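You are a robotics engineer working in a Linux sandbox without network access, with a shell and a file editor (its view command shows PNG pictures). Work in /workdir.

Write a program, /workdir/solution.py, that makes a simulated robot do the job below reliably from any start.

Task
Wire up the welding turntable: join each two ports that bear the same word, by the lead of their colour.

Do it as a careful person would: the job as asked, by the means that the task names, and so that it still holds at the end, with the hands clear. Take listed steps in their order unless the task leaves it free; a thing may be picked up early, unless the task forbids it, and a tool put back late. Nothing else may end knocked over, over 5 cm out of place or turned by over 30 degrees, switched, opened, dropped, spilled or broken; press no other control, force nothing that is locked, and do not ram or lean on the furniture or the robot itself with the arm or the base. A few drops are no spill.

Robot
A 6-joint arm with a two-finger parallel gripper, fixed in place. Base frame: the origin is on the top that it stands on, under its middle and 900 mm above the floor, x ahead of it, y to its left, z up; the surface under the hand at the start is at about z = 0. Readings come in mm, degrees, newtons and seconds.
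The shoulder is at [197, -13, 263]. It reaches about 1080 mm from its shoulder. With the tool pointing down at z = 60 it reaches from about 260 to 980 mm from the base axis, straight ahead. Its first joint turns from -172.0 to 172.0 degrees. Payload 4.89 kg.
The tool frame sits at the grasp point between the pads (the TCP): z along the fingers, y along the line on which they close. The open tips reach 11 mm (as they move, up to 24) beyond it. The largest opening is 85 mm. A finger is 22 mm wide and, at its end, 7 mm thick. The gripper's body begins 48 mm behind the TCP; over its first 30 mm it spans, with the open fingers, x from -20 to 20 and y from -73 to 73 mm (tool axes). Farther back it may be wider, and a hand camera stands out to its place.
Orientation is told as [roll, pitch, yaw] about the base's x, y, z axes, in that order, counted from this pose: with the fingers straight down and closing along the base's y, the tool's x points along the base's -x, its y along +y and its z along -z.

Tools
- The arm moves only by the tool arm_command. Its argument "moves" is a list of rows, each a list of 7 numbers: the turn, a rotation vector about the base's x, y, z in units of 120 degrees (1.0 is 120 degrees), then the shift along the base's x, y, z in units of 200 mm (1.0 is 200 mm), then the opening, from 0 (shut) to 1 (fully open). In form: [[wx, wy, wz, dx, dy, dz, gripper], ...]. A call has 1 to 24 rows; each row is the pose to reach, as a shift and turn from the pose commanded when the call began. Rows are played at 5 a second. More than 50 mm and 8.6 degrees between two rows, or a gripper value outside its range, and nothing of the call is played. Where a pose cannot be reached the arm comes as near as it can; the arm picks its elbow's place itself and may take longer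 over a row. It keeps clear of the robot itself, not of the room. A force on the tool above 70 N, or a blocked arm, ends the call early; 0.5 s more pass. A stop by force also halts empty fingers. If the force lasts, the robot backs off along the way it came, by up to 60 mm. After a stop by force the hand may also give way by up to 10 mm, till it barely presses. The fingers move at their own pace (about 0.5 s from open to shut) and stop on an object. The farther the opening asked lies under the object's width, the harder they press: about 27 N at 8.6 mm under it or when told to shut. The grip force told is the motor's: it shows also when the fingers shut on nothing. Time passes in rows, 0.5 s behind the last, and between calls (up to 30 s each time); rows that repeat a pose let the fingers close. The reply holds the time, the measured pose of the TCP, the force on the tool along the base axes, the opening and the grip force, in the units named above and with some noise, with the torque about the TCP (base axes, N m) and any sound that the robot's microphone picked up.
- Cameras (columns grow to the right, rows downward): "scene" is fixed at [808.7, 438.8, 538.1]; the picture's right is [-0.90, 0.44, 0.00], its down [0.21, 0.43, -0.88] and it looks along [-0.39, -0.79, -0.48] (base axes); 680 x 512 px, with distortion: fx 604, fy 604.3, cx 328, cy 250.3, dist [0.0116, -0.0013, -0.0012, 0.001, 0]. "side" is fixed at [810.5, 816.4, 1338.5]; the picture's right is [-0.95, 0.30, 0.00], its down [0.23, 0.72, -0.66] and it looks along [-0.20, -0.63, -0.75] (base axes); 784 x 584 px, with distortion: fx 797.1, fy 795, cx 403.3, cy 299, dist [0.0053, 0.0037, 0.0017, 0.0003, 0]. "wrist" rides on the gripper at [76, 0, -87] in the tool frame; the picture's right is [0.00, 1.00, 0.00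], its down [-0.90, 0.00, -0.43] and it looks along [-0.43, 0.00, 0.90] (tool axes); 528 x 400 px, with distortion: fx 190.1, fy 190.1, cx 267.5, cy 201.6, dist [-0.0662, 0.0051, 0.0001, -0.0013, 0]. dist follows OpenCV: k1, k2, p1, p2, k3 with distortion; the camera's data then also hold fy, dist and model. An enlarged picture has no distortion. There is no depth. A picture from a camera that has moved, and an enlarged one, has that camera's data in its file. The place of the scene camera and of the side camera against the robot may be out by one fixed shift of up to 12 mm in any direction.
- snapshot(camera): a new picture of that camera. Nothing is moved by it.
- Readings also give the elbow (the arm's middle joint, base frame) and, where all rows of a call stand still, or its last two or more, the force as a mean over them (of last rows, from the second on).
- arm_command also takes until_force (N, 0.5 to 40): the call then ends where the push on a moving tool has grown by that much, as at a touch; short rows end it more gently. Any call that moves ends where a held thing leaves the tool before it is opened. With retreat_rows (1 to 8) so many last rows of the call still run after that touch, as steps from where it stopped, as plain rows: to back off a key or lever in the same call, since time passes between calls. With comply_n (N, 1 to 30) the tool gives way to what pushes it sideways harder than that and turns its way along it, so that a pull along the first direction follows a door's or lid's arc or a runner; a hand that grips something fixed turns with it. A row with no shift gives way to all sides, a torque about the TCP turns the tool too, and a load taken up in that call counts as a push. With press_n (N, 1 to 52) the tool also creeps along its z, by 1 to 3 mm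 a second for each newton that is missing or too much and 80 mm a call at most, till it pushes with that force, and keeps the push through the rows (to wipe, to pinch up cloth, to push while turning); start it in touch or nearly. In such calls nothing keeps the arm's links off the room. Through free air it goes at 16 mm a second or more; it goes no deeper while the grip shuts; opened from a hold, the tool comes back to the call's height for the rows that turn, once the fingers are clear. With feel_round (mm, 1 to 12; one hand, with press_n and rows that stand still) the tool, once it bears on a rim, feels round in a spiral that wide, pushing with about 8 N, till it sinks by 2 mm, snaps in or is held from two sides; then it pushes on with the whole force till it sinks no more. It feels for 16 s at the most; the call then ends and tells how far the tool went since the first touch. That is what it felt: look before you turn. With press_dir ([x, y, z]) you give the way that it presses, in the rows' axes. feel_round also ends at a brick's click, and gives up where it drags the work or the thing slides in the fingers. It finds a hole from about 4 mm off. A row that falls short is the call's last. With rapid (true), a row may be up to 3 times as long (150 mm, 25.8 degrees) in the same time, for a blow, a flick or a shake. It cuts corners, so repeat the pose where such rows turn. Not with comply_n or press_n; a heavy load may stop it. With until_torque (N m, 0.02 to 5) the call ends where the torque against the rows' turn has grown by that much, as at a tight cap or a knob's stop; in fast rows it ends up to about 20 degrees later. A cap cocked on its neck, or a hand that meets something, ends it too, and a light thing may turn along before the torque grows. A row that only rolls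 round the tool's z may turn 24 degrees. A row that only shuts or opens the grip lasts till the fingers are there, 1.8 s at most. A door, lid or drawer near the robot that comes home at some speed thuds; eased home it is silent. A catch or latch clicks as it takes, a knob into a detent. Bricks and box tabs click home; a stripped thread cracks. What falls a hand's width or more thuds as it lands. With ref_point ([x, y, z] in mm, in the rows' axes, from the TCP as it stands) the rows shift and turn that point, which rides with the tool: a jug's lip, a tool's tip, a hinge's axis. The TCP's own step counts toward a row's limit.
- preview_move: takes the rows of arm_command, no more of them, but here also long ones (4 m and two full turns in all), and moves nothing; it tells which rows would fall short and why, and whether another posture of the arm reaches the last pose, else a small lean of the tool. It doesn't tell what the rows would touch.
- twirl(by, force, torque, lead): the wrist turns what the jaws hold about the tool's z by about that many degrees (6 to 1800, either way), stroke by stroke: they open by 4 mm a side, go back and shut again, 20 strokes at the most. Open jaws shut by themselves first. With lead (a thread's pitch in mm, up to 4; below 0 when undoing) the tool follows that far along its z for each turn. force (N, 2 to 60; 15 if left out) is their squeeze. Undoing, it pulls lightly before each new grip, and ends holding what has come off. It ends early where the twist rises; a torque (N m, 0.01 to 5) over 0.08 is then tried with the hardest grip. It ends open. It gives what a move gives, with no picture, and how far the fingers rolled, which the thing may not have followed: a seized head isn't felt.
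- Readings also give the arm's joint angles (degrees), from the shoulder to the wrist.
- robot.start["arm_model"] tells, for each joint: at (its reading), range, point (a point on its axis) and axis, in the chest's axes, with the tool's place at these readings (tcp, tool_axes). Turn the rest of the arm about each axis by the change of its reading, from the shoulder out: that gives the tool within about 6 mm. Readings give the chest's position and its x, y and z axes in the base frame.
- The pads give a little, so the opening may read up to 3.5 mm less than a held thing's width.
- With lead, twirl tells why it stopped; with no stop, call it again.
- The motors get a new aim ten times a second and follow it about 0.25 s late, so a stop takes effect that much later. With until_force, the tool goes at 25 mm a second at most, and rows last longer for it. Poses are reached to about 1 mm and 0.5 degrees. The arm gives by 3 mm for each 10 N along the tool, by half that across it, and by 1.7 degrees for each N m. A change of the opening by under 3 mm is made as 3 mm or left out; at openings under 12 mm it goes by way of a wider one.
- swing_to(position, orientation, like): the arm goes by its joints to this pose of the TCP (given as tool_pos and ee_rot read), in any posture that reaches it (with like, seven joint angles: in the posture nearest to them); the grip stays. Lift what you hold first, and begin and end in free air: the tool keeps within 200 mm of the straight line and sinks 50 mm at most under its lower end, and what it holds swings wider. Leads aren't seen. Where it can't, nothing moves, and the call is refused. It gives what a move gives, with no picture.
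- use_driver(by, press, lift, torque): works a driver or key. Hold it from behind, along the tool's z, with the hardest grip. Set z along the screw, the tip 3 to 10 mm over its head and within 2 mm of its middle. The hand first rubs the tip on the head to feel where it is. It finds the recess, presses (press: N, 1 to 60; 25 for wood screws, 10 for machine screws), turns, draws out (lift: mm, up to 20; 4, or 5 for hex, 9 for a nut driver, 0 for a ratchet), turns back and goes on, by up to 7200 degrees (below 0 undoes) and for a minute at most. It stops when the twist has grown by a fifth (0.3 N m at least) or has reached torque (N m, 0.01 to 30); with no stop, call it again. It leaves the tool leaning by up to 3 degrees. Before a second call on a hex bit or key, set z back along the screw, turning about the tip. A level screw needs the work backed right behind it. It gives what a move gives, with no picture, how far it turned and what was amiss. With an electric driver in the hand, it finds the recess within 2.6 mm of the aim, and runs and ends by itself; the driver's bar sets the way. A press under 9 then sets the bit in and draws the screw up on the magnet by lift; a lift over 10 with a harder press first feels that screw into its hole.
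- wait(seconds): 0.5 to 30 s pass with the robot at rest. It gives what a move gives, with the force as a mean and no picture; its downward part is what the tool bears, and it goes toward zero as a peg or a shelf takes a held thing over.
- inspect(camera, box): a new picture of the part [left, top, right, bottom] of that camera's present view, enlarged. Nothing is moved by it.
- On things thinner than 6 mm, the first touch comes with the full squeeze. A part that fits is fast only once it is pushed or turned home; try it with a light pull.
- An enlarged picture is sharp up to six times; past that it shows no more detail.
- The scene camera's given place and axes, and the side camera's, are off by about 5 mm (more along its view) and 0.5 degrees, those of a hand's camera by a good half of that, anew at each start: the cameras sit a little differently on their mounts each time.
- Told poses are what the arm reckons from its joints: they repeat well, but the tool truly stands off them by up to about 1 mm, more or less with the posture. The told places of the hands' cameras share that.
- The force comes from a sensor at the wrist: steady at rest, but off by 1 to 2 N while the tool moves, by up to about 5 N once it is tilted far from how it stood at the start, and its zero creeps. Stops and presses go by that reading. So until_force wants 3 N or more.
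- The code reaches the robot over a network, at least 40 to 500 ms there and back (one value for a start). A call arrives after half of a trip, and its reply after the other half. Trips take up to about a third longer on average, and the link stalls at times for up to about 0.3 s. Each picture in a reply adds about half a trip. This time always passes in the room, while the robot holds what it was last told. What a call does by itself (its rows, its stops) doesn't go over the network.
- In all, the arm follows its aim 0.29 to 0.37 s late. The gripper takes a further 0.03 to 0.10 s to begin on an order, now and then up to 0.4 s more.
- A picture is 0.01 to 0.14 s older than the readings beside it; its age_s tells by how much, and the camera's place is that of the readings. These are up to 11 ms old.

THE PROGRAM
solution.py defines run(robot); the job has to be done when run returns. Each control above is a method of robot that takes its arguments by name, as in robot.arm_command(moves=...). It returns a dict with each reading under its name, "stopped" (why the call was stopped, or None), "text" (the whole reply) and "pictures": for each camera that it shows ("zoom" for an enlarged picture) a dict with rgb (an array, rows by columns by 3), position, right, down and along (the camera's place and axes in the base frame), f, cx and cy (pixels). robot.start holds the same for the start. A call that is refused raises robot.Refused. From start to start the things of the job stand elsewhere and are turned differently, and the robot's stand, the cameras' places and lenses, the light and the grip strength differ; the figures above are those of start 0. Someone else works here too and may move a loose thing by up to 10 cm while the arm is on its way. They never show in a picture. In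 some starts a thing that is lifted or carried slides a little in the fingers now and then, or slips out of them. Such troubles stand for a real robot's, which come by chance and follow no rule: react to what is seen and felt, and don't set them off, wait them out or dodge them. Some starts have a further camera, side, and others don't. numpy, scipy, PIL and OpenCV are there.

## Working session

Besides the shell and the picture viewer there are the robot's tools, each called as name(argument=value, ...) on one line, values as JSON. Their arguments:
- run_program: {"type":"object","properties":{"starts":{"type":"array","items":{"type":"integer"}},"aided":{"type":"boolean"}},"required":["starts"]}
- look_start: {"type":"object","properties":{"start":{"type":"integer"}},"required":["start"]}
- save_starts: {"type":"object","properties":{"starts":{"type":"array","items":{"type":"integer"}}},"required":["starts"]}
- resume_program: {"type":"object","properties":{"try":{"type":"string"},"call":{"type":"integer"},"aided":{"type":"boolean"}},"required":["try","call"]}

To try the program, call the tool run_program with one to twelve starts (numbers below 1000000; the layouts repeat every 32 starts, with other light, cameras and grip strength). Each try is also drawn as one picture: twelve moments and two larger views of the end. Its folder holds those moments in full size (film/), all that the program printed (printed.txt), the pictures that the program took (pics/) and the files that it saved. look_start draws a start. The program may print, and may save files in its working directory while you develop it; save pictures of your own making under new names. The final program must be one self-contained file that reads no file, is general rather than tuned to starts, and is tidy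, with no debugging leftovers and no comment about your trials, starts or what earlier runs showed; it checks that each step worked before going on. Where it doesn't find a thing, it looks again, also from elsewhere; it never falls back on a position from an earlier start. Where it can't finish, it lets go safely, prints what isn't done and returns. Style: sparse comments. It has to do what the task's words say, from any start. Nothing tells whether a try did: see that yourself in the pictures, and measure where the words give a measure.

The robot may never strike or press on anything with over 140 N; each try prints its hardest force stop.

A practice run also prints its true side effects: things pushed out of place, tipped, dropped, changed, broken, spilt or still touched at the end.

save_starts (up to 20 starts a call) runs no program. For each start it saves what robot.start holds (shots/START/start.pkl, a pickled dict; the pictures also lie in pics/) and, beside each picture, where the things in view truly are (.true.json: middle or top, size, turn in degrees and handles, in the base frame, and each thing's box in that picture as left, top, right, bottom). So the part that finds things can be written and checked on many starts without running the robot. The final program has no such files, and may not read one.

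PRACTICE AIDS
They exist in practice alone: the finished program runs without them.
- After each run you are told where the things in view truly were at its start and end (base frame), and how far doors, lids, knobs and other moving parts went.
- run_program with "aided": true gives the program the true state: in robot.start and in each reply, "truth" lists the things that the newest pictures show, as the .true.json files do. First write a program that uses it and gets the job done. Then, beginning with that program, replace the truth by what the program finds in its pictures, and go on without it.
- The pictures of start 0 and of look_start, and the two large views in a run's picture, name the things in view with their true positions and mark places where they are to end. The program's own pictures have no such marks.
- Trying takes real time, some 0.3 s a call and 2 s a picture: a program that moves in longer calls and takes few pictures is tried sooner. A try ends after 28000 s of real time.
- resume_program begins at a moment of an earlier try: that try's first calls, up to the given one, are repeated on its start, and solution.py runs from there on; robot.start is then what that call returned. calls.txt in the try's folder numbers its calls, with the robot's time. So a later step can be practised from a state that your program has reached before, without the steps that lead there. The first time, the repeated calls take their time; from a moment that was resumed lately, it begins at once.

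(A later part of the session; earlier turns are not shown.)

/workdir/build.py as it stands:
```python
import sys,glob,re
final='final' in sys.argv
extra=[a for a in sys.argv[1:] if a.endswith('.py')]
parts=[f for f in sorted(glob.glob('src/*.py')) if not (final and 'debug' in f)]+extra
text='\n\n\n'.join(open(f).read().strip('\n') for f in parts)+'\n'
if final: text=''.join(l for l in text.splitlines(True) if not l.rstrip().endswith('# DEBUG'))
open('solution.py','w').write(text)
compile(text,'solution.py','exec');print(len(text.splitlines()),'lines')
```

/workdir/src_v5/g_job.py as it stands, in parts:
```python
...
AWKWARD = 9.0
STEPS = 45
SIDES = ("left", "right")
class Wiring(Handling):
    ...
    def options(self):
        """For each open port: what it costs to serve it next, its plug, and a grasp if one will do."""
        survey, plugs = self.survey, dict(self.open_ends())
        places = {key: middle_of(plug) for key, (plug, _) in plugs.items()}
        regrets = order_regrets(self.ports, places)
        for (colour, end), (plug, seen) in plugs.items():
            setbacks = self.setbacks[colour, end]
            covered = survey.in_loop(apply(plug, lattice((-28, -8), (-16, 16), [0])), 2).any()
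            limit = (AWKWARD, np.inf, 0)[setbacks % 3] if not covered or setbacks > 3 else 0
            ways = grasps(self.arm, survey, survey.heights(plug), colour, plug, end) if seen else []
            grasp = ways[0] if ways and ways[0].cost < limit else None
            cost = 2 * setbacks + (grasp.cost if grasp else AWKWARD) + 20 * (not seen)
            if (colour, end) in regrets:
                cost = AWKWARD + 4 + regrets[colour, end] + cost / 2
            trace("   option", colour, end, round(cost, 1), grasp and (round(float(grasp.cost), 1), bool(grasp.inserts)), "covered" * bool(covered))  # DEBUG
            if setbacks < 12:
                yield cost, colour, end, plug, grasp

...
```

run_program(starts=[96,97,101,103,105,106,107,108,109,110])

```text
start 96: the program ran to its end; ended at 928 s after 340 calls; force stops 0; side effects: none; picture: runs/023_start96/film.png
truly, at the start (base frame, mm): red lead middle [564.0, -138.0, 3.0]; red plug middle [690.0, -265.0, 7.0], turned -135.0 degrees; red plug middle [439.0, -11.0, 7.0], turned -135.0 degrees; yellow lead middle [495.0, -251.0, 3.0]; yellow plug middle [645.0, -365.0, 7.0], turned -127.0 degrees; yellow plug middle [345.0, -135.0, 7.0], turned -127.0 degrees; blue lead middle [546.0, -42.0, 3.0]; blue plug middle [687.0, -167.0, 7.0], turned -132.0 degrees; blue plug middle [405.0, 84.0, 7.0], turned -132.0 degrees; green lead middle [608.0, -231.0, 3.0]; green plug middle [743.0, -364.0, 7.0], turned -134.0 degrees; green plug middle [473.0, -99.0, 7.0], turned -134.0 degrees; vice jaw middle [332.0, 219.0, 70.0], slid to 0.0 (shut 0.0, open 80.0); vice screw bar middle [385.0, 272.0, 46.0], turned to -0.0 degrees (shut 0.0, open 200.0)
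truly, at the end (base frame, mm): red lead middle [633.0, -302.0, 28.0]; red plug middle [629.0, -426.0, 40.0], turned 136.0 degrees; red plug middle [516.0, -313.0, 40.0], turned -45.0 degrees; yellow lead middle [587.0, -250.0, 25.0]; yellow plug middle [560.0, -372.0, 40.0], turned 136.0 degrees; yellow plug middle [475.0, -286.0, 40.0], turned -44.0 degrees; blue lead middle [449.0, -110.0, 28.0]; blue plug middle [407.0, -218.0, 40.0], turned 135.0 degrees; blue plug middle [349.0, -160.0, 40.0], turned -44.0 degrees; green lead middle [428.0, -110.0, 28.0]; green plug middle [441.0, -252.0, 40.0], turned 135.0 degrees; green plug middle [292.0, -104.0, 40.0], turned -45.0 degrees; vice jaw middle [332.0, 219.0, 70.0], slid to 0.0 (shut 0.0, open 80.0); vice screw bar middle [385.0, 272.0, 46.0], turned to -0.0 degrees (shut 0.0, open 200.0); right workbench drawer middle [371.0, -83.0, -122.0], slid to 0.0 (shut 0.0, open 415.0)
truly, parts that move: vice jaw slides from 0 (shut) to 80 (open) mm: 0 at the start, 0 to 0 on the way, 0 at the end; vice screw bar turns from 0 (shut) to 200 (open) degrees: -0 at the start, -0 to -0 on the way, -0 at the end; right workbench drawer slides from 0 (shut) to 415 (open) mm: 0 at the start, 0 to 0 on the way, 0 at the end; left workbench drawer slides from 0 (shut) to 415 (open) mm: 0 at the start, 0 to 0 on the way, 0 at the end
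setbacks {('green', 0): 3} presses 0 gaps -0.03056910228101639 0.2720392947909643

start 97: the program ran to its end; ended at 737 s after 306 calls; force stops 0; side effects: none; picture: runs/023_start97/film.png
truly, at the start (base frame, mm): red lead middle [498.0, -68.0, 3.0]; red plug middle [623.0, -196.0, 7.0], turned -136.0 degrees; red plug middle [372.0, 59.0, 7.0], turned -136.0 degrees; yellow lead middle [478.0, -220.0, 3.0]; yellow plug middle [621.0, -343.0, 7.0], turned -131.0 degrees; yellow plug middle [335.0, -96.0, 7.0], turned -131.0 degrees; blue lead middle [594.0, -77.0, 3.0]; blue plug middle [728.0, -210.0, 7.0], turned -135.0 degrees; blue plug middle [460.0, 57.0, 7.0], turned -135.0 degrees; green lead middle [573.0, -203.0, 3.0]; green plug middle [709.0, -334.0, 7.0], turned -134.0 degrees; green plug middle [437.0, -71.0, 7.0], turned -134.0 degrees; vice jaw middle [332.0, 219.0, 70.0], slid to 0.0 (shut 0.0, open 80.0); vice screw bar middle [385.0, 272.0, 46.0], turned to -0.0 degrees (shut 0.0, open 200.0)
truly, at the end (base frame, mm): red lead middle [633.0, -301.0, 27.0]; red plug middle [629.0, -426.0, 40.0], turned 135.0 degrees; red plug middle [516.0, -312.0, 39.0], turned -38.0 degrees; yellow lead middle [586.0, -250.0, 24.0]; yellow plug middle [560.0, -371.0, 40.0], turned 135.0 degrees; yellow plug middle [475.0, -286.0, 40.0], turned -45.0 degrees; blue lead middle [450.0, -110.0, 27.0]; blue plug middle [407.0, -218.0, 40.0], turned 135.0 degrees; blue plug middle [349.0, -160.0, 40.0], turned -45.0 degrees; green lead middle [429.0, -111.0, 27.0]; green plug middle [441.0, -252.0, 40.0], turned 135.0 degrees; green plug middle [292.0, -104.0, 40.0], turned -45.0 degrees; vice jaw middle [332.0, 219.0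, 70.0], slid to 0.0 (shut 0.0, open 80.0); vice screw bar middle [385.0, 272.0, 46.0], turned to -0.0 degrees (shut 0.0, open 200.0); right workbench drawer middle [371.0, -83.0, -122.0], slid to 0.0 (shut 0.0, open 415.0)
truly, parts that move: vice jaw slides from 0 (shut) to 80 (open) mm: 0 at the start, 0 to 0 on the way, 0 at the end; vice screw bar turns from 0 (shut) to 200 (open) degrees: -0 at the start, -0 to -0 on the way, -0 at the end; right workbench drawer slides from 0 (shut) to 415 (open) mm: 0 at the start, 0 to 0 on the way, 0 at the end; left workbench drawer slides from 0 (shut) to 415 (open) mm: 0 at the start, 0 to 0 on the way, 0 at the end
setbacks {('green', 0): 1} presses 0 gaps -0.16869778707527733 0.3802863600468829

start 101: the program ran to its end; ended at 679 s after 308 calls; force stops 0; side effects: none; picture: runs/023_start101/film.png
truly, at the start (base frame, mm): red lead middle [555.0, 312.0, 3.0]; red plug middle [734.0, 304.0, 7.0], turned -93.0 degrees; red plug middle [377.0, 321.0, 7.0], turned -93.0 degrees; yellow lead middle [439.0, 189.0, 3.0]; yellow plug middle [626.0, 209.0, 7.0], turned -84.0 degrees; yellow plug middle [251.0, 169.0, 7.0], turned -84.0 degrees; blue lead middle [411.0, 344.0, 3.0]; blue plug middle [600.0, 346.0, 7.0], turned -90.0 degrees; blue plug middle [222.0, 343.0, 7.0], turned -90.0 degrees; green lead middle [481.0, 272.0, 3.0]; green plug middle [669.0, 258.0, 7.0], turned -94.0 degrees; green plug middle [292.0, 285.0, 7.0], turned -94.0 degrees
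truly, at the end (base frame, mm): red lead middle [611.0, 235.0, 28.0]; red plug middle [696.0, 144.0, 40.0], turned -180.0 degrees; red plug middle [536.0, 144.0, 40.0], turned 0.0 degrees; yellow lead middle [542.0, 238.0, 25.0]; yellow plug middle [609.0, 134.0, 40.0], turned -180.0 degrees; yellow plug middle [488.0, 134.0, 40.0], turned 0.0 degrees; blue lead middle [346.0, 240.0, 28.0]; blue plug middle [392.0, 134.0, 40.0], turned 180.0 degrees; blue plug middle [310.0, 134.0, 40.0], turned 1.0 degrees; green lead middle [331.0, 225.0, 28.0]; green plug middle [440.0, 134.0, 40.0], turned -180.0 degrees; green plug middle [230.0, 134.0, 40.0], turned 0.0 degrees; vice jaw middle [30.0, 390.0, 70.0], slid to 0.0 (shut 0.0, open 80.0); vice screw bar middle [30.0, 465.0, 46.0], turned to -0.0 degrees (shut 0.0, open 200.0); right workbench drawer middle [271.0, 205.0, -122.0], slid to 0.0 (shut 0.0, open 415.0)
truly, parts that move: right workbench drawer slides from 0 (shut) to 415 (open) mm: 0 at the start, 0 to 0 on the way, 0 at the end; vice jaw slides from 0 (shut) to 80 (open) mm: 0 at the start, 0 to 0 on the way, 0 at the end; vice screw bar turns from 0 (shut) to 200 (open) degrees: -0 at the start, -0 to -0 on the way, -0 at the end; left workbench drawer slides from 0 (shut) to 415 (open) mm: 0 at the start, 0 to 0 on the way, 0 at the end
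setbacks {('green', 0): 1} presses 0 gaps -0.1518518044259879 0.20669443641645002

start 103: the program ran to its end; ended at 752 s after 335 calls; force stops 0; side effects: none; picture: runs/023_start103/film.png
truly, at the start (base frame, mm): red lead middle [655.0, -205.0, 3.0]; red plug middle [773.0, -338.0, 7.0], turned -138.0 degrees; red plug middle [536.0, -71.0, 7.0], turned -138.0 degrees; yellow lead middle [441.0, -144.0, 3.0]; yellow plug middle [538.0, -306.0, 7.0], turned -149.0 degrees; yellow plug middle [344.0, 19.0, 7.0], turned -149.0 degrees; blue lead middle [620.0, -131.0, 3.0]; blue plug middle [755.0, -263.0, 7.0], turned -134.0 degrees; blue plug middle [485.0, 2.0, 7.0], turned -134.0 degrees; green lead middle [581.0, -247.0, 3.0]; green plug middle [702.0, -392.0, 7.0], turned -140.0 degrees; green plug middle [459.0, -103.0, 7.0], turned -140.0 degrees; hammer middle [198.0, -368.0, 16.0], turned -45.0 degrees; ear defenders middle [587.0, -756.0, 41.0], turned -135.0 degrees; brass wing nut middle [799.0, -611.0, 91.0], turned 135.0 degrees
truly, at the end (base frame, mm): red lead middle [633.0, -301.0, 28.0]; red plug middle [630.0, -425.0, 40.0], turned 136.0 degrees; red plug middle [516.0, -312.0, 40.0], turned -45.0 degrees; yellow lead middle [587.0, -250.0, 26.0]; yellow plug middle [561.0, -371.0, 40.0], turned 135.0 degrees; yellow plug middle [475.0, -286.0, 40.0], turned -45.0 degrees; blue lead middle [450.0, -110.0, 27.0]; blue plug middle [407.0, -218.0, 40.0], turned 135.0 degrees; blue plug middle [349.0, -160.0, 40.0], turned -45.0 degrees; green lead middle [428.0, -110.0, 28.0]; green plug middle [441.0, -252.0, 40.0], turned 136.0 degrees; green plug middle [293.0, -103.0, 40.0], turned -45.0 degrees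; vice jaw middle [333.0, 220.0, 70.0], slid to 0.0 (shut 0.0, open 80.0); vice screw bar middle [385.0, 272.0, 46.0], turned to -0.0 degrees (shut 0.0, open 200.0); right workbench drawer middle [372.0, -82.0, -122.0], slid to 0.0 (shut 0.0, open 415.0)
truly, parts that move: right workbench drawer slides from 0 (shut) to 415 (open) mm: 0 at the start, 0 to 0 on the way, 0 at the end; left workbench drawer slides from 0 (shut) to 415 (open) mm: 0 at the start, 0 to 0 on the way, 0 at the end; vice jaw slides from 0 (shut) to 80 (open) mm: 0 at the start, 0 to 0 on the way, 0 at the end; vice screw bar turns from 0 (shut) to 200 (open) degrees: -0 at the start, -0 to -0 on the way, -0 at the end
setbacks {('yellow', 0): 1, ('green', 0): 1} presses 0 gaps -0.28580350377925867 0.022437287782693993

start 105: the program ran to its end; ended at 954 s after 403 calls; force stops 0; side effects: none; picture: runs/023_start105/film.png
truly, at the start (base frame, mm): red lead middle [575.0, -146.0, 3.0]; red plug middle [701.0, -273.0, 7.0], turned -135.0 degrees; red plug middle [449.0, -20.0, 7.0], turned -135.0 degrees; yellow lead middle [470.0, -198.0, 3.0]; yellow plug middle [593.0, -342.0, 7.0], turned -139.0 degrees; yellow plug middle [347.0, -55.0, 7.0], turned -139.0 degrees; blue lead middle [567.0, -47.0, 3.0]; blue plug middle [696.0, -185.0, 7.0], turned -137.0 degrees; blue plug middle [438.0, 91.0, 7.0], turned -137.0 degrees; green lead middle [519.0, -284.0, 3.0]; green plug middle [659.0, -411.0, 7.0], turned -132.0 degrees; green plug middle [379.0, -157.0, 7.0], turned -132.0 degrees; hammer middle [198.0, -368.0, 16.0], turned -45.0 degrees
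truly, at the end (base frame, mm): red lead middle [631.0, -299.0, 33.0]; red plug middle [630.0, -425.0, 40.0], turned 136.0 degrees; red plug middle [516.0, -312.0, 40.0], turned -44.0 degrees; yellow lead middle [587.0, -250.0, 26.0]; yellow plug middle [561.0, -371.0, 40.0], turned 136.0 degrees; yellow plug middle [475.0, -286.0, 40.0], turned -45.0 degrees; blue lead middle [449.0, -109.0, 29.0]; blue plug middle [407.0, -218.0, 40.0], turned 135.0 degrees; blue plug middle [349.0, -160.0, 40.0], turned -44.0 degrees; green lead middle [430.0, -111.0, 26.0]; green plug middle [441.0, -252.0, 40.0], turned 135.0 degrees; green plug middle [293.0, -103.0, 40.0], turned 134.0 degrees; vice jaw middle [333.0, 220.0, 70.0], slid to 0.0 (shut 0.0, open 80.0); vice screw bar middle [385.0, 272.0, 46.0], turned to -0.0 degrees (shut 0.0, open 200.0); right workbench drawer middle [372.0, -82.0, -122.0], slid to 0.0 (shut 0.0, open 415.0)
truly, parts that move: right workbench drawer slides from 0 (shut) to 415 (open) mm: 0 at the start, 0 to 0 on the way, 0 at the end; left workbench drawer slides from 0 (shut) to 415 (open) mm: 0 at the start, 0 to 0 on the way, 0 at the end; vice jaw slides from 0 (shut) to 80 (open) mm: 0 at the start, 0 to 0 on the way, 0 at the end; vice screw bar turns from 0 (shut) to 200 (open) degrees: -0 at the start, -0 to -0 on the way, -0 at the end
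setbacks {('yellow', 1): 3, ('green', 0): 1, ('green', 1): 3} presses 0 gaps -0.09237598312146078 0.2074621126612164

start 106: the program ran to its end; ended at 778 s after 326 calls; force stops 0; side effects: none; picture: runs/023_start106/film.png
truly, at the start (base frame, mm): red lead middle [657.0, -199.0, 3.0]; red plug middle [790.0, -319.0, 7.0], turned -132.0 degrees; red plug middle [524.0, -79.0, 7.0], turned -132.0 degrees; yellow lead middle [431.0, -153.0, 5.0]; yellow plug middle [579.0, -270.0, 8.0], turned -136.0 degrees; yellow plug middle [282.0, -37.0, 7.0], turned -128.0 degrees; blue lead middle [557.0, -65.0, 3.0]; blue plug middle [700.0, -189.0, 7.0], turned -131.0 degrees; blue plug middle [414.0, 58.0, 7.0], turned -131.0 degrees; green lead middle [529.0, -240.0, 3.0]; green plug middle [627.0, -402.0, 7.0], turned -149.0 degrees; green plug middle [431.0, -79.0, 7.0], turned -149.0 degrees; hammer middle [198.0, -368.0, 16.0], turned -45.0 degrees
truly, at the end (base frame, mm): red lead middle [633.0, -301.0, 27.0]; red plug middle [630.0, -425.0, 40.0], turned 136.0 degrees; red plug middle [516.0, -312.0, 39.0], turned -40.0 degrees; yellow lead middle [586.0, -250.0, 24.0]; yellow plug middle [561.0, -371.0, 40.0], turned 135.0 degrees; yellow plug middle [475.0, -285.0, 40.0], turned -45.0 degrees; blue lead middle [450.0, -109.0, 29.0]; blue plug middle [407.0, -218.0, 40.0], turned 135.0 degrees; blue plug middle [349.0, -160.0, 40.0], turned -43.0 degrees; green lead middle [427.0, -109.0, 26.0]; green plug middle [441.0, -252.0, 40.0], turned 135.0 degrees; green plug middle [293.0, -103.0, 40.0], turned -44.0 degrees; vice jaw middle [333.0, 220.0, 70.0], slid to 0.0 (shut 0.0, open 80.0); vice screw bar middle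 [385.0, 272.0, 46.0], turned to -0.0 degrees (shut 0.0, open 200.0); right workbench drawer middle [372.0, -82.0, -122.0], slid to 0.0 (shut 0.0, open 415.0)
truly, parts that move: right workbench drawer slides from 0 (shut) to 415 (open) mm: 0 at the start, 0 to 0 on the way, 0 at the end; left workbench drawer slides from 0 (shut) to 415 (open) mm: 0 at the start, 0 to 0 on the way, 0 at the end; vice jaw slides from 0 (shut) to 80 (open) mm: 0 at the start, 0 to 0 on the way, 0 at the end; vice screw bar turns from 0 (shut) to 200 (open) degrees: -0 at the start, -0 to -0 on the way, -0 at the end
setbacks {('yellow', 1): 1, ('green', 0): 1} presses 0 gaps -0.3336854443018249 0.26230422679105836

start 107: the program ran to its end; ended at 901 s after 365 calls; force stops 0; side effects: none; picture: runs/023_start107/film.png
truly, at the start (base frame, mm): red lead middle [560.0, 291.0, 3.0]; red plug middle [739.0, 283.0, 7.0], turned -93.0 degrees; red plug middle [382.0, 299.0, 7.0], turned -93.0 degrees; yellow lead middle [559.0, 209.0, 3.0]; yellow plug middle [748.0, 214.0, 7.0], turned -88.0 degrees; yellow plug middle [370.0, 204.0, 7.0], turned -88.0 degrees; blue lead middle [385.0, 356.0, 3.0]; blue plug middle [574.0, 349.0, 7.0], turned -92.0 degrees; blue plug middle [196.0, 364.0, 7.0], turned -92.0 degrees; green lead middle [365.0, 224.0, 3.0]; green plug middle [548.0, 270.0, 7.0], turned -76.0 degrees; green plug middle [181.0, 178.0, 7.0], turned -76.0 degrees
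truly, at the end (base frame, mm): red lead middle [611.0, 235.0, 29.0]; red plug middle [696.0, 144.0, 40.0], turned -180.0 degrees; red plug middle [536.0, 144.0, 40.0], turned -1.0 degrees; yellow lead middle [542.0, 238.0, 25.0]; yellow plug middle [609.0, 134.0, 40.0], turned -180.0 degrees; yellow plug middle [488.0, 134.0, 40.0], turned 0.0 degrees; blue lead middle [346.0, 240.0, 28.0]; blue plug middle [392.0, 134.0, 40.0], turned -179.0 degrees; blue plug middle [310.0, 134.0, 40.0], turned 1.0 degrees; green lead middle [329.0, 225.0, 26.0]; green plug middle [440.0, 134.0, 40.0], turned -180.0 degrees; green plug middle [230.0, 134.0, 40.0], turned 1.0 degrees; vice jaw middle [30.0, 390.0, 70.0], slid to 0.0 (shut 0.0, open 80.0); vice screw bar middle [30.0, 465.0, 46.0], turned to -0.0 degrees (shut 0.0, open 200.0); right workbench drawer middle [271.0, 205.0, -122.0], slid to 0.0 (shut 0.0, open 415.0)
truly, parts that move: right workbench drawer slides from 0 (shut) to 415 (open) mm: 0 at the start, 0 to 0 on the way, 0 at the end; vice jaw slides from 0 (shut) to 80 (open) mm: 0 at the start, 0 to 0 on the way, 0 at the end; vice screw bar turns from 0 (shut) to 200 (open) degrees: -0 at the start, -0 to -0 on the way, -0 at the end; left workbench drawer slides from 0 (shut) to 415 (open) mm: 0 at the start, 0 to 0 on the way, 0 at the end
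setbacks {('green', 0): 3, ('green', 1): 1} presses 0 gaps -0.16260963941157364 0.10801482872406767

start 108: the program ran to its end; ended at 821 s after 328 calls; force stops 0; side effects: none; picture: runs/023_start108/film.png
truly, at the start (base frame, mm): red lead middle [559.0, 318.0, 3.0]; red plug middle [733.0, 361.0, 7.0], turned -79.0 degrees; red plug middle [383.0, 287.0, 7.0], turned -88.0 degrees; yellow lead middle [479.0, 186.0, 3.0]; yellow plug middle [668.0, 175.0, 7.0], turned -93.0 degrees; yellow plug middle [290.0, 197.0, 7.0], turned -93.0 degrees; blue lead middle [402.0, 334.0, 3.0]; blue plug middle [591.0, 338.0, 7.0], turned -87.0 degrees; blue plug middle [213.0, 335.0, 7.0], turned -91.0 degrees; green lead middle [369.0, 249.0, 3.0]; green plug middle [558.0, 251.0, 7.0], turned -89.0 degrees; green plug middle [180.0, 247.0, 7.0], turned -89.0 degrees; vice screw bar middle [30.0, 465.0, 46.0], turned to -0.0 degrees (shut 0.0, open 200.0); vice jaw middle [30.0, 390.0, 70.0], slid to 0.0 (shut 0.0, open 80.0)
truly, at the end (base frame, mm): red lead middle [610.0, 234.0, 28.0]; red plug middle [696.0, 144.0, 40.0], turned -179.0 degrees; red plug middle [536.0, 144.0, 40.0], turned 0.0 degrees; yellow lead middle [542.0, 238.0, 25.0]; yellow plug middle [609.0, 134.0, 40.0], turned -180.0 degrees; yellow plug middle [488.0, 134.0, 40.0], turned 0.0 degrees; blue lead middle [346.0, 240.0, 27.0]; blue plug middle [392.0, 134.0, 40.0], turned -180.0 degrees; blue plug middle [310.0, 134.0, 40.0], turned 2.0 degrees; green lead middle [330.0, 225.0, 27.0]; green plug middle [440.0, 134.0, 40.0], turned -180.0 degrees; green plug middle [230.0, 134.0, 40.0], turned 1.0 degrees; vice jaw middle [30.0, 390.0, 70.0], slid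 to 0.0 (shut 0.0, open 80.0); vice screw bar middle [30.0, 465.0, 46.0], turned to -0.0 degrees (shut 0.0, open 200.0); right workbench drawer middle [271.0, 205.0, -122.0], slid to 0.0 (shut 0.0, open 415.0)
truly, parts that move: vice screw bar turns from 0 (shut) to 200 (open) degrees: -0 at the start, -0 to -0 on the way, -0 at the end; vice jaw slides from 0 (shut) to 80 (open) mm: 0 at the start, 0 to 0 on the way, 0 at the end; right workbench drawer slides from 0 (shut) to 415 (open) mm: 0 at the start, 0 to 0 on the way, 0 at the end; left workbench drawer slides from 0 (shut) to 415 (open) mm: 0 at the start, 0 to 0 on the way, 0 at the end
setbacks {('yellow', 0): 1, ('green', 0): 1} presses 0 gaps -0.2437524997037105 0.21934057074074723

start 109: the program ran to its end; ended at 855 s after 351 calls; force stops 0; side effects: none; picture: runs/023_start109/film.png
truly, at the start (base frame, mm): red lead middle [493.0, -53.0, 3.0]; red plug middle [621.0, -179.0, 7.0], turned -135.0 degrees; red plug middle [366.0, 73.0, 7.0], turned -135.0 degrees; yellow lead middle [560.0, -285.0, 3.0]; yellow plug middle [678.0, -433.0, 7.0], turned -141.0 degrees; yellow plug middle [442.0, -137.0, 7.0], turned -141.0 degrees; blue lead middle [611.0, -140.0, 3.0]; blue plug middle [747.0, -270.0, 7.0], turned -133.0 degrees; blue plug middle [482.0, -1.0, 7.0], turned -141.0 degrees; green lead middle [406.0, -153.0, 3.0]; green plug middle [512.0, -309.0, 8.0], turned -143.0 degrees; green plug middle [299.0, 3.0, 7.0], turned -146.0 degrees; hammer middle [198.0, -368.0, 16.0], turned -45.0 degrees
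truly, at the end (base frame, mm): red lead middle [633.0, -301.0, 29.0]; red plug middle [630.0, -425.0, 40.0], turned 136.0 degrees; red plug middle [516.0, -312.0, 40.0], turned -45.0 degrees; yellow lead middle [592.0, -254.0, 23.0]; yellow plug middle [561.0, -371.0, 40.0], turned 135.0 degrees; yellow plug middle [475.0, -286.0, 40.0], turned 135.0 degrees; blue lead middle [450.0, -110.0, 29.0]; blue plug middle [407.0, -218.0, 40.0], turned 135.0 degrees; blue plug middle [349.0, -160.0, 40.0], turned -44.0 degrees; green lead middle [428.0, -109.0, 27.0]; green plug middle [441.0, -252.0, 40.0], turned 135.0 degrees; green plug middle [293.0, -103.0, 40.0], turned -45.0 degrees; vice jaw middle [333.0, 220.0, 70.0], slid to 0.0 (shut 0.0, open 80.0); vice screw bar middle [385.0, 272.0, 46.0], turned to -0.0 degrees (shut 0.0, open 200.0); right workbench drawer middle [372.0, -82.0, -122.0], slid to 0.0 (shut 0.0, open 415.0)
truly, parts that move: right workbench drawer slides from 0 (shut) to 415 (open) mm: 0 at the start, 0 to 0 on the way, 0 at the end; left workbench drawer slides from 0 (shut) to 415 (open) mm: 0 at the start, 0 to 0 on the way, 0 at the end; vice jaw slides from 0 (shut) to 80 (open) mm: 0 at the start, 0 to 0 on the way, 0 at the end; vice screw bar turns from 0 (shut) to 200 (open) degrees: -0 at the start, -0 to -0 on the way, -0 at the end
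setbacks {('red', 1): 1, ('yellow', 0): 1, ('yellow', 1): 1} presses 0 gaps -0.12085164957673293 0.20714637423055438

start 110: the program ran to its end; ended at 905 s after 385 calls; force stops 0; side effects: none; picture: runs/023_start110/film.png
truly, at the start (base frame, mm): red lead middle [480.0, 311.0, 3.0]; red plug middle [658.0, 310.0, 7.0], turned -90.0 degrees; red plug middle [301.0, 311.0, 7.0], turned -90.0 degrees; yellow lead middle [445.0, 180.0, 3.0]; yellow plug middle [633.0, 163.0, 7.0], turned -95.0 degrees; yellow plug middle [257.0, 198.0, 7.0], turned -95.0 degrees; blue lead middle [493.0, 358.0, 3.0]; blue plug middle [682.0, 358.0, 7.0], turned -90.0 degrees; blue plug middle [304.0, 357.0, 7.0], turned -90.0 degrees; green lead middle [590.0, 241.0, 3.0]; green plug middle [779.0, 236.0, 7.0], turned -91.0 degrees; green plug middle [402.0, 245.0, 7.0], turned -91.0 degrees; hammer middle [400.0, -120.0, 16.0], turned 0.0 degrees
truly, at the end (base frame, mm): red lead middle [661.0, 235.0, 32.0]; red plug middle [746.0, 144.0, 40.0], turned -179.0 degrees; red plug middle [586.0, 144.0, 40.0], turned 0.0 degrees; yellow lead middle [603.0, 238.0, 27.0]; yellow plug middle [659.0, 134.0, 40.0], turned 180.0 degrees; yellow plug middle [538.0, 134.0, 40.0], turned 180.0 degrees; blue lead middle [396.0, 240.0, 26.0]; blue plug middle [442.0, 134.0, 40.0], turned 180.0 degrees; blue plug middle [360.0, 134.0, 40.0], turned 0.0 degrees; green lead middle [381.0, 225.0, 26.0]; green plug middle [490.0, 134.0, 40.0], turned -180.0 degrees; green plug middle [280.0, 134.0, 40.0], turned 0.0 degrees; vice jaw middle [80.0, 390.0, 70.0], slid to 0.0 (shut 0.0, open 80.0); vice screw bar middle [80.0, 465.0, 46.0], turned to -0.0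 degrees (shut 0.0, open 200.0); right workbench drawer middle [321.0, 205.0, -122.0], slid to 0.0 (shut 0.0, open 415.0)
truly, parts that move: right workbench drawer slides from 0 (shut) to 415 (open) mm: 0 at the start, 0 to 0 on the way, 0 at the end; left workbench drawer slides from 0 (shut) to 415 (open) mm: 0 at the start, 0 to 0 on the way, 0 at the end; vice jaw slides from 0 (shut) to 80 (open) mm: 0 at the start, 0 to 0 on the way, 0 at the end; vice screw bar turns from 0 (shut) to 200 (open) degrees: -0 at the start, -0 to -0 on the way, -0 at the end
setbacks {('yellow', 0): 1, ('yellow', 1): 3, ('green', 0): 1} presses 0 gaps -0.05201335670152918 0.06721311945225833
```

```bash
cd /workdir; ./sb.sh 023 96 97 101 103 105 106 107 108 109 110 | grep -v seats; ./sb.sh 023 97 106 | grep seats; grep "^seat red 1" runs/023_start97/trace.txt runs/023_start106/trace.txt runs/023_start96/trace.txt
```

```text
# 96 0:y0 @71,-204/-82 | 1:y1 @47,128/130 | 2:g1 @137,117/91 | 3:tug g0 @162,-16 c5 stop(162,-16,25) blk | 4:tug g0 @162,-9 c5 stop(162,-9,25) blk | 5:tug g0 @158,49 c5 put120,20 | 6:r0 @173,-176/-90 | 7:r1 @194,52/82 | 8:tug g0 @165,16 c0 put150,15 | 9:g0 @141,10/-118 | 10:b1 @218,294/93 | 11:b0 @246,-96/-70 round231
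# 97 0:y0 @69,-176/-86 | 1:y1 @76,139/118 | 2:g1 @131,158/91 | 3:tug g0 @160,-4 c1 put120,32 | 4:g0 @120,13/-128 | 5:r0 @178,-52/-97 | 6:r1 @212,42/76 | 7:b1 @238,233/90 | 8:b0 @238,-105/-71 round224
# 101 0:y0 @82,-170/-84 | 1:y1 @77,137/121 | 2:g1 @158,176/86 | 3:tug g0 @172,-6 c1 put135,23 | 4:g0 @115,20/-129 | 5:r0 @175,-288/-93 | 6:r1 @199,47/80 | 7:b1 @214,246/91 | 8:b0 @220,-114/-76 round210
# 103 0:g1 @124,126/85 | 1:g0 @163,-46/-93 put120,-18 stop(120,4,26) | 2:g0 @114,-19/-113 | 3:y0 @35,-86/-104 c5 put90,-116 stop(90,-101,31) | 4:y0 @94,-117/-90 | 5:y1 @152,150/96 | 6:r0 @179,-286/-93 | 7:r1 @206,49/79 | 8:b1 @216,182/90 | 9:b0 @230,-103/-73 round218
# 105 0:roll stop(25,129,32) stop(61,129,36) | 1:g1 @39,142/95 c6 put120,143 | 2:tug g1 @113,97 c0 put120,83 | 3:g1 @128,91/74 | 4:g0 @162,-71/-91 put120,12 | 5:g0 @105,14/-130 | 6:y0 @137,-79/-32 back | 7:tug y1 @152,43 c8 stop(152,43,25) blk | 8:tug y1 @151,24 c10 stop(151,24,25) blk | 9:tug y1 @151,41 c9 stop(151,41,25) blk | 10:tug y1 @151,28 c10 stop(151,28,25) blk | 11:r0 @176,-110/-74 | 12:r1 @202,52/80 | 13:tug y1 @139,74 c2 put180,101 | 14:y1 @152,101/109 back | 15:b1 @246,277/88 | 16:b0 @236,-101/-72 round222
# 106 0:y0 @91,-93/-84 | 1:tug y1 @127,56 c3 put135,1 stop(185,-87,25) | 2:y1 @180,27/114 c3 | 3:g1 @122,160/78 | 4:tug g0 @134,-0 c0 put90,31 | 5:g0 @80,25/-142 | 6:r0 @205,-282/-90 | 7:r1 @194,51/81 | 8:b1 @205,268/94 | 9:b0 @234,-104/-72 round221
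# 107 0:y0 @87,-295/-88 | 1:y1 @53,109/133 | 2:g1 @48,284/104 c5 put105,269 | 3:g1 @107,269/90 | 4:tug g0 @166,-20 c7 stop(166,-20,25) blk | 5:tug g0 @165,-18 c7 stop(165,-18,25) blk | 6:tug g0 @165,-24 c7 stop(165,-24,25) blk | 7:tug g0 @167,-11 c7 put120,12 | 8:r0 @161,-221/-80 | 9:r1 @190,45/85 | 10:tug g0 @120,36 c0 put90,29 | 11:g0 @56,32/-150 | 12:b1 @236,269/88 | 13:b0 @225,-114/-75 round214
# 108 0:y0 @47,-167/-93 c5 put105,-167 | 1:y0 @106,-168/-88 | 2:y1 @77,186/120 | 3:g1 @119,333/90 | 4:tug g0 @142,36 c0 put105,65 | 5:g0 @78,68/-140 | 6:r0 @236,-243/-79 | 7:r1 @168,98/90 | 8:b1 @207,299/89 | 9:b0 @213,-73/-77 round206
# 109 0:g1 @86,314/79 | 1:g0 @43,-29/-130 | 2:y0 @45,-274/-96 c5 put90,-243 | 3:y0 @92,-243/-90 | 4:tug y1 @126,54 c3 put90,-7 | 5:y1 @131,21/118 | 6:r0 @186,-64/-89 | 7:r1 @197,54/80 put135,39 | 8:r1 @132,40/106 | 9:b1 @213,183/84 | 10:b0 @220,-109/-76 round209
# 110 0:y0 @34,-125/-95 c6 put165,-245 | 1:g1 @118,118/89 | 2:g0 @138,-63/-97 c3 stop(128,-41,26) blk stop(115,-39,26) blk put90,-30 | 3:g0 @81,-41/-102 | 4:y0 @180,-226/-85 | 5:tug y1 @125,67 c2 put135,44 | 6:tug y1 @111,39 c0 put120,2 | 7:tug y1 @122,-39 c0 put90,-30 | 8:y1 @31,-8/161 | 9:r0 @183,-161/-89 | 10:r1 @204,48/79 | 11:b1 @229,216/90 | 12:b0 @235,-104/-72 round221
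   seats r0:-0.4/-0/0.83 y0:-0.5/-0/0.63 r1:0.1/0/0.82 y1:-0.5/0/0.83 g0:-0.1/-0/0.83 b0:-0.2/-0/0.83 b1:-0.5/0/0.83 g1:-0.3/-0/0.84
   seats r0:0.2/-0/0.83 y0:0.0/-0/0.83 r1:0.4/0/0.82 y1:0.1/0/0.84 g0:-0.3/0/0.83 b0:-0.1/-0/0.84 b1:0.1/0/0.83 g1:-0.1/-0/0.83
runs/023_start97/trace.txt:seat red 1 [-0.1 -0.1 -0.5] [ 0.4 -2.3  0. ] 0.82
runs/023_start106/trace.txt:seat red 1 [-0.4  0.4 -0.4] [ 1.2 -1.6  0.3] 0.82
runs/023_start96/trace.txt:seat red 1 [ 0.3 -0.5  0. ] [ 6.3 -0.2  0.2] 0.68
```

```bash
cd /workdir; sed -i 's/^STEPS = 45/STEPS = 60/; s/if setbacks < 12:/if setbacks < 18:/' src/g_job.py; python3 build.py
```

```text
1559 lines
```

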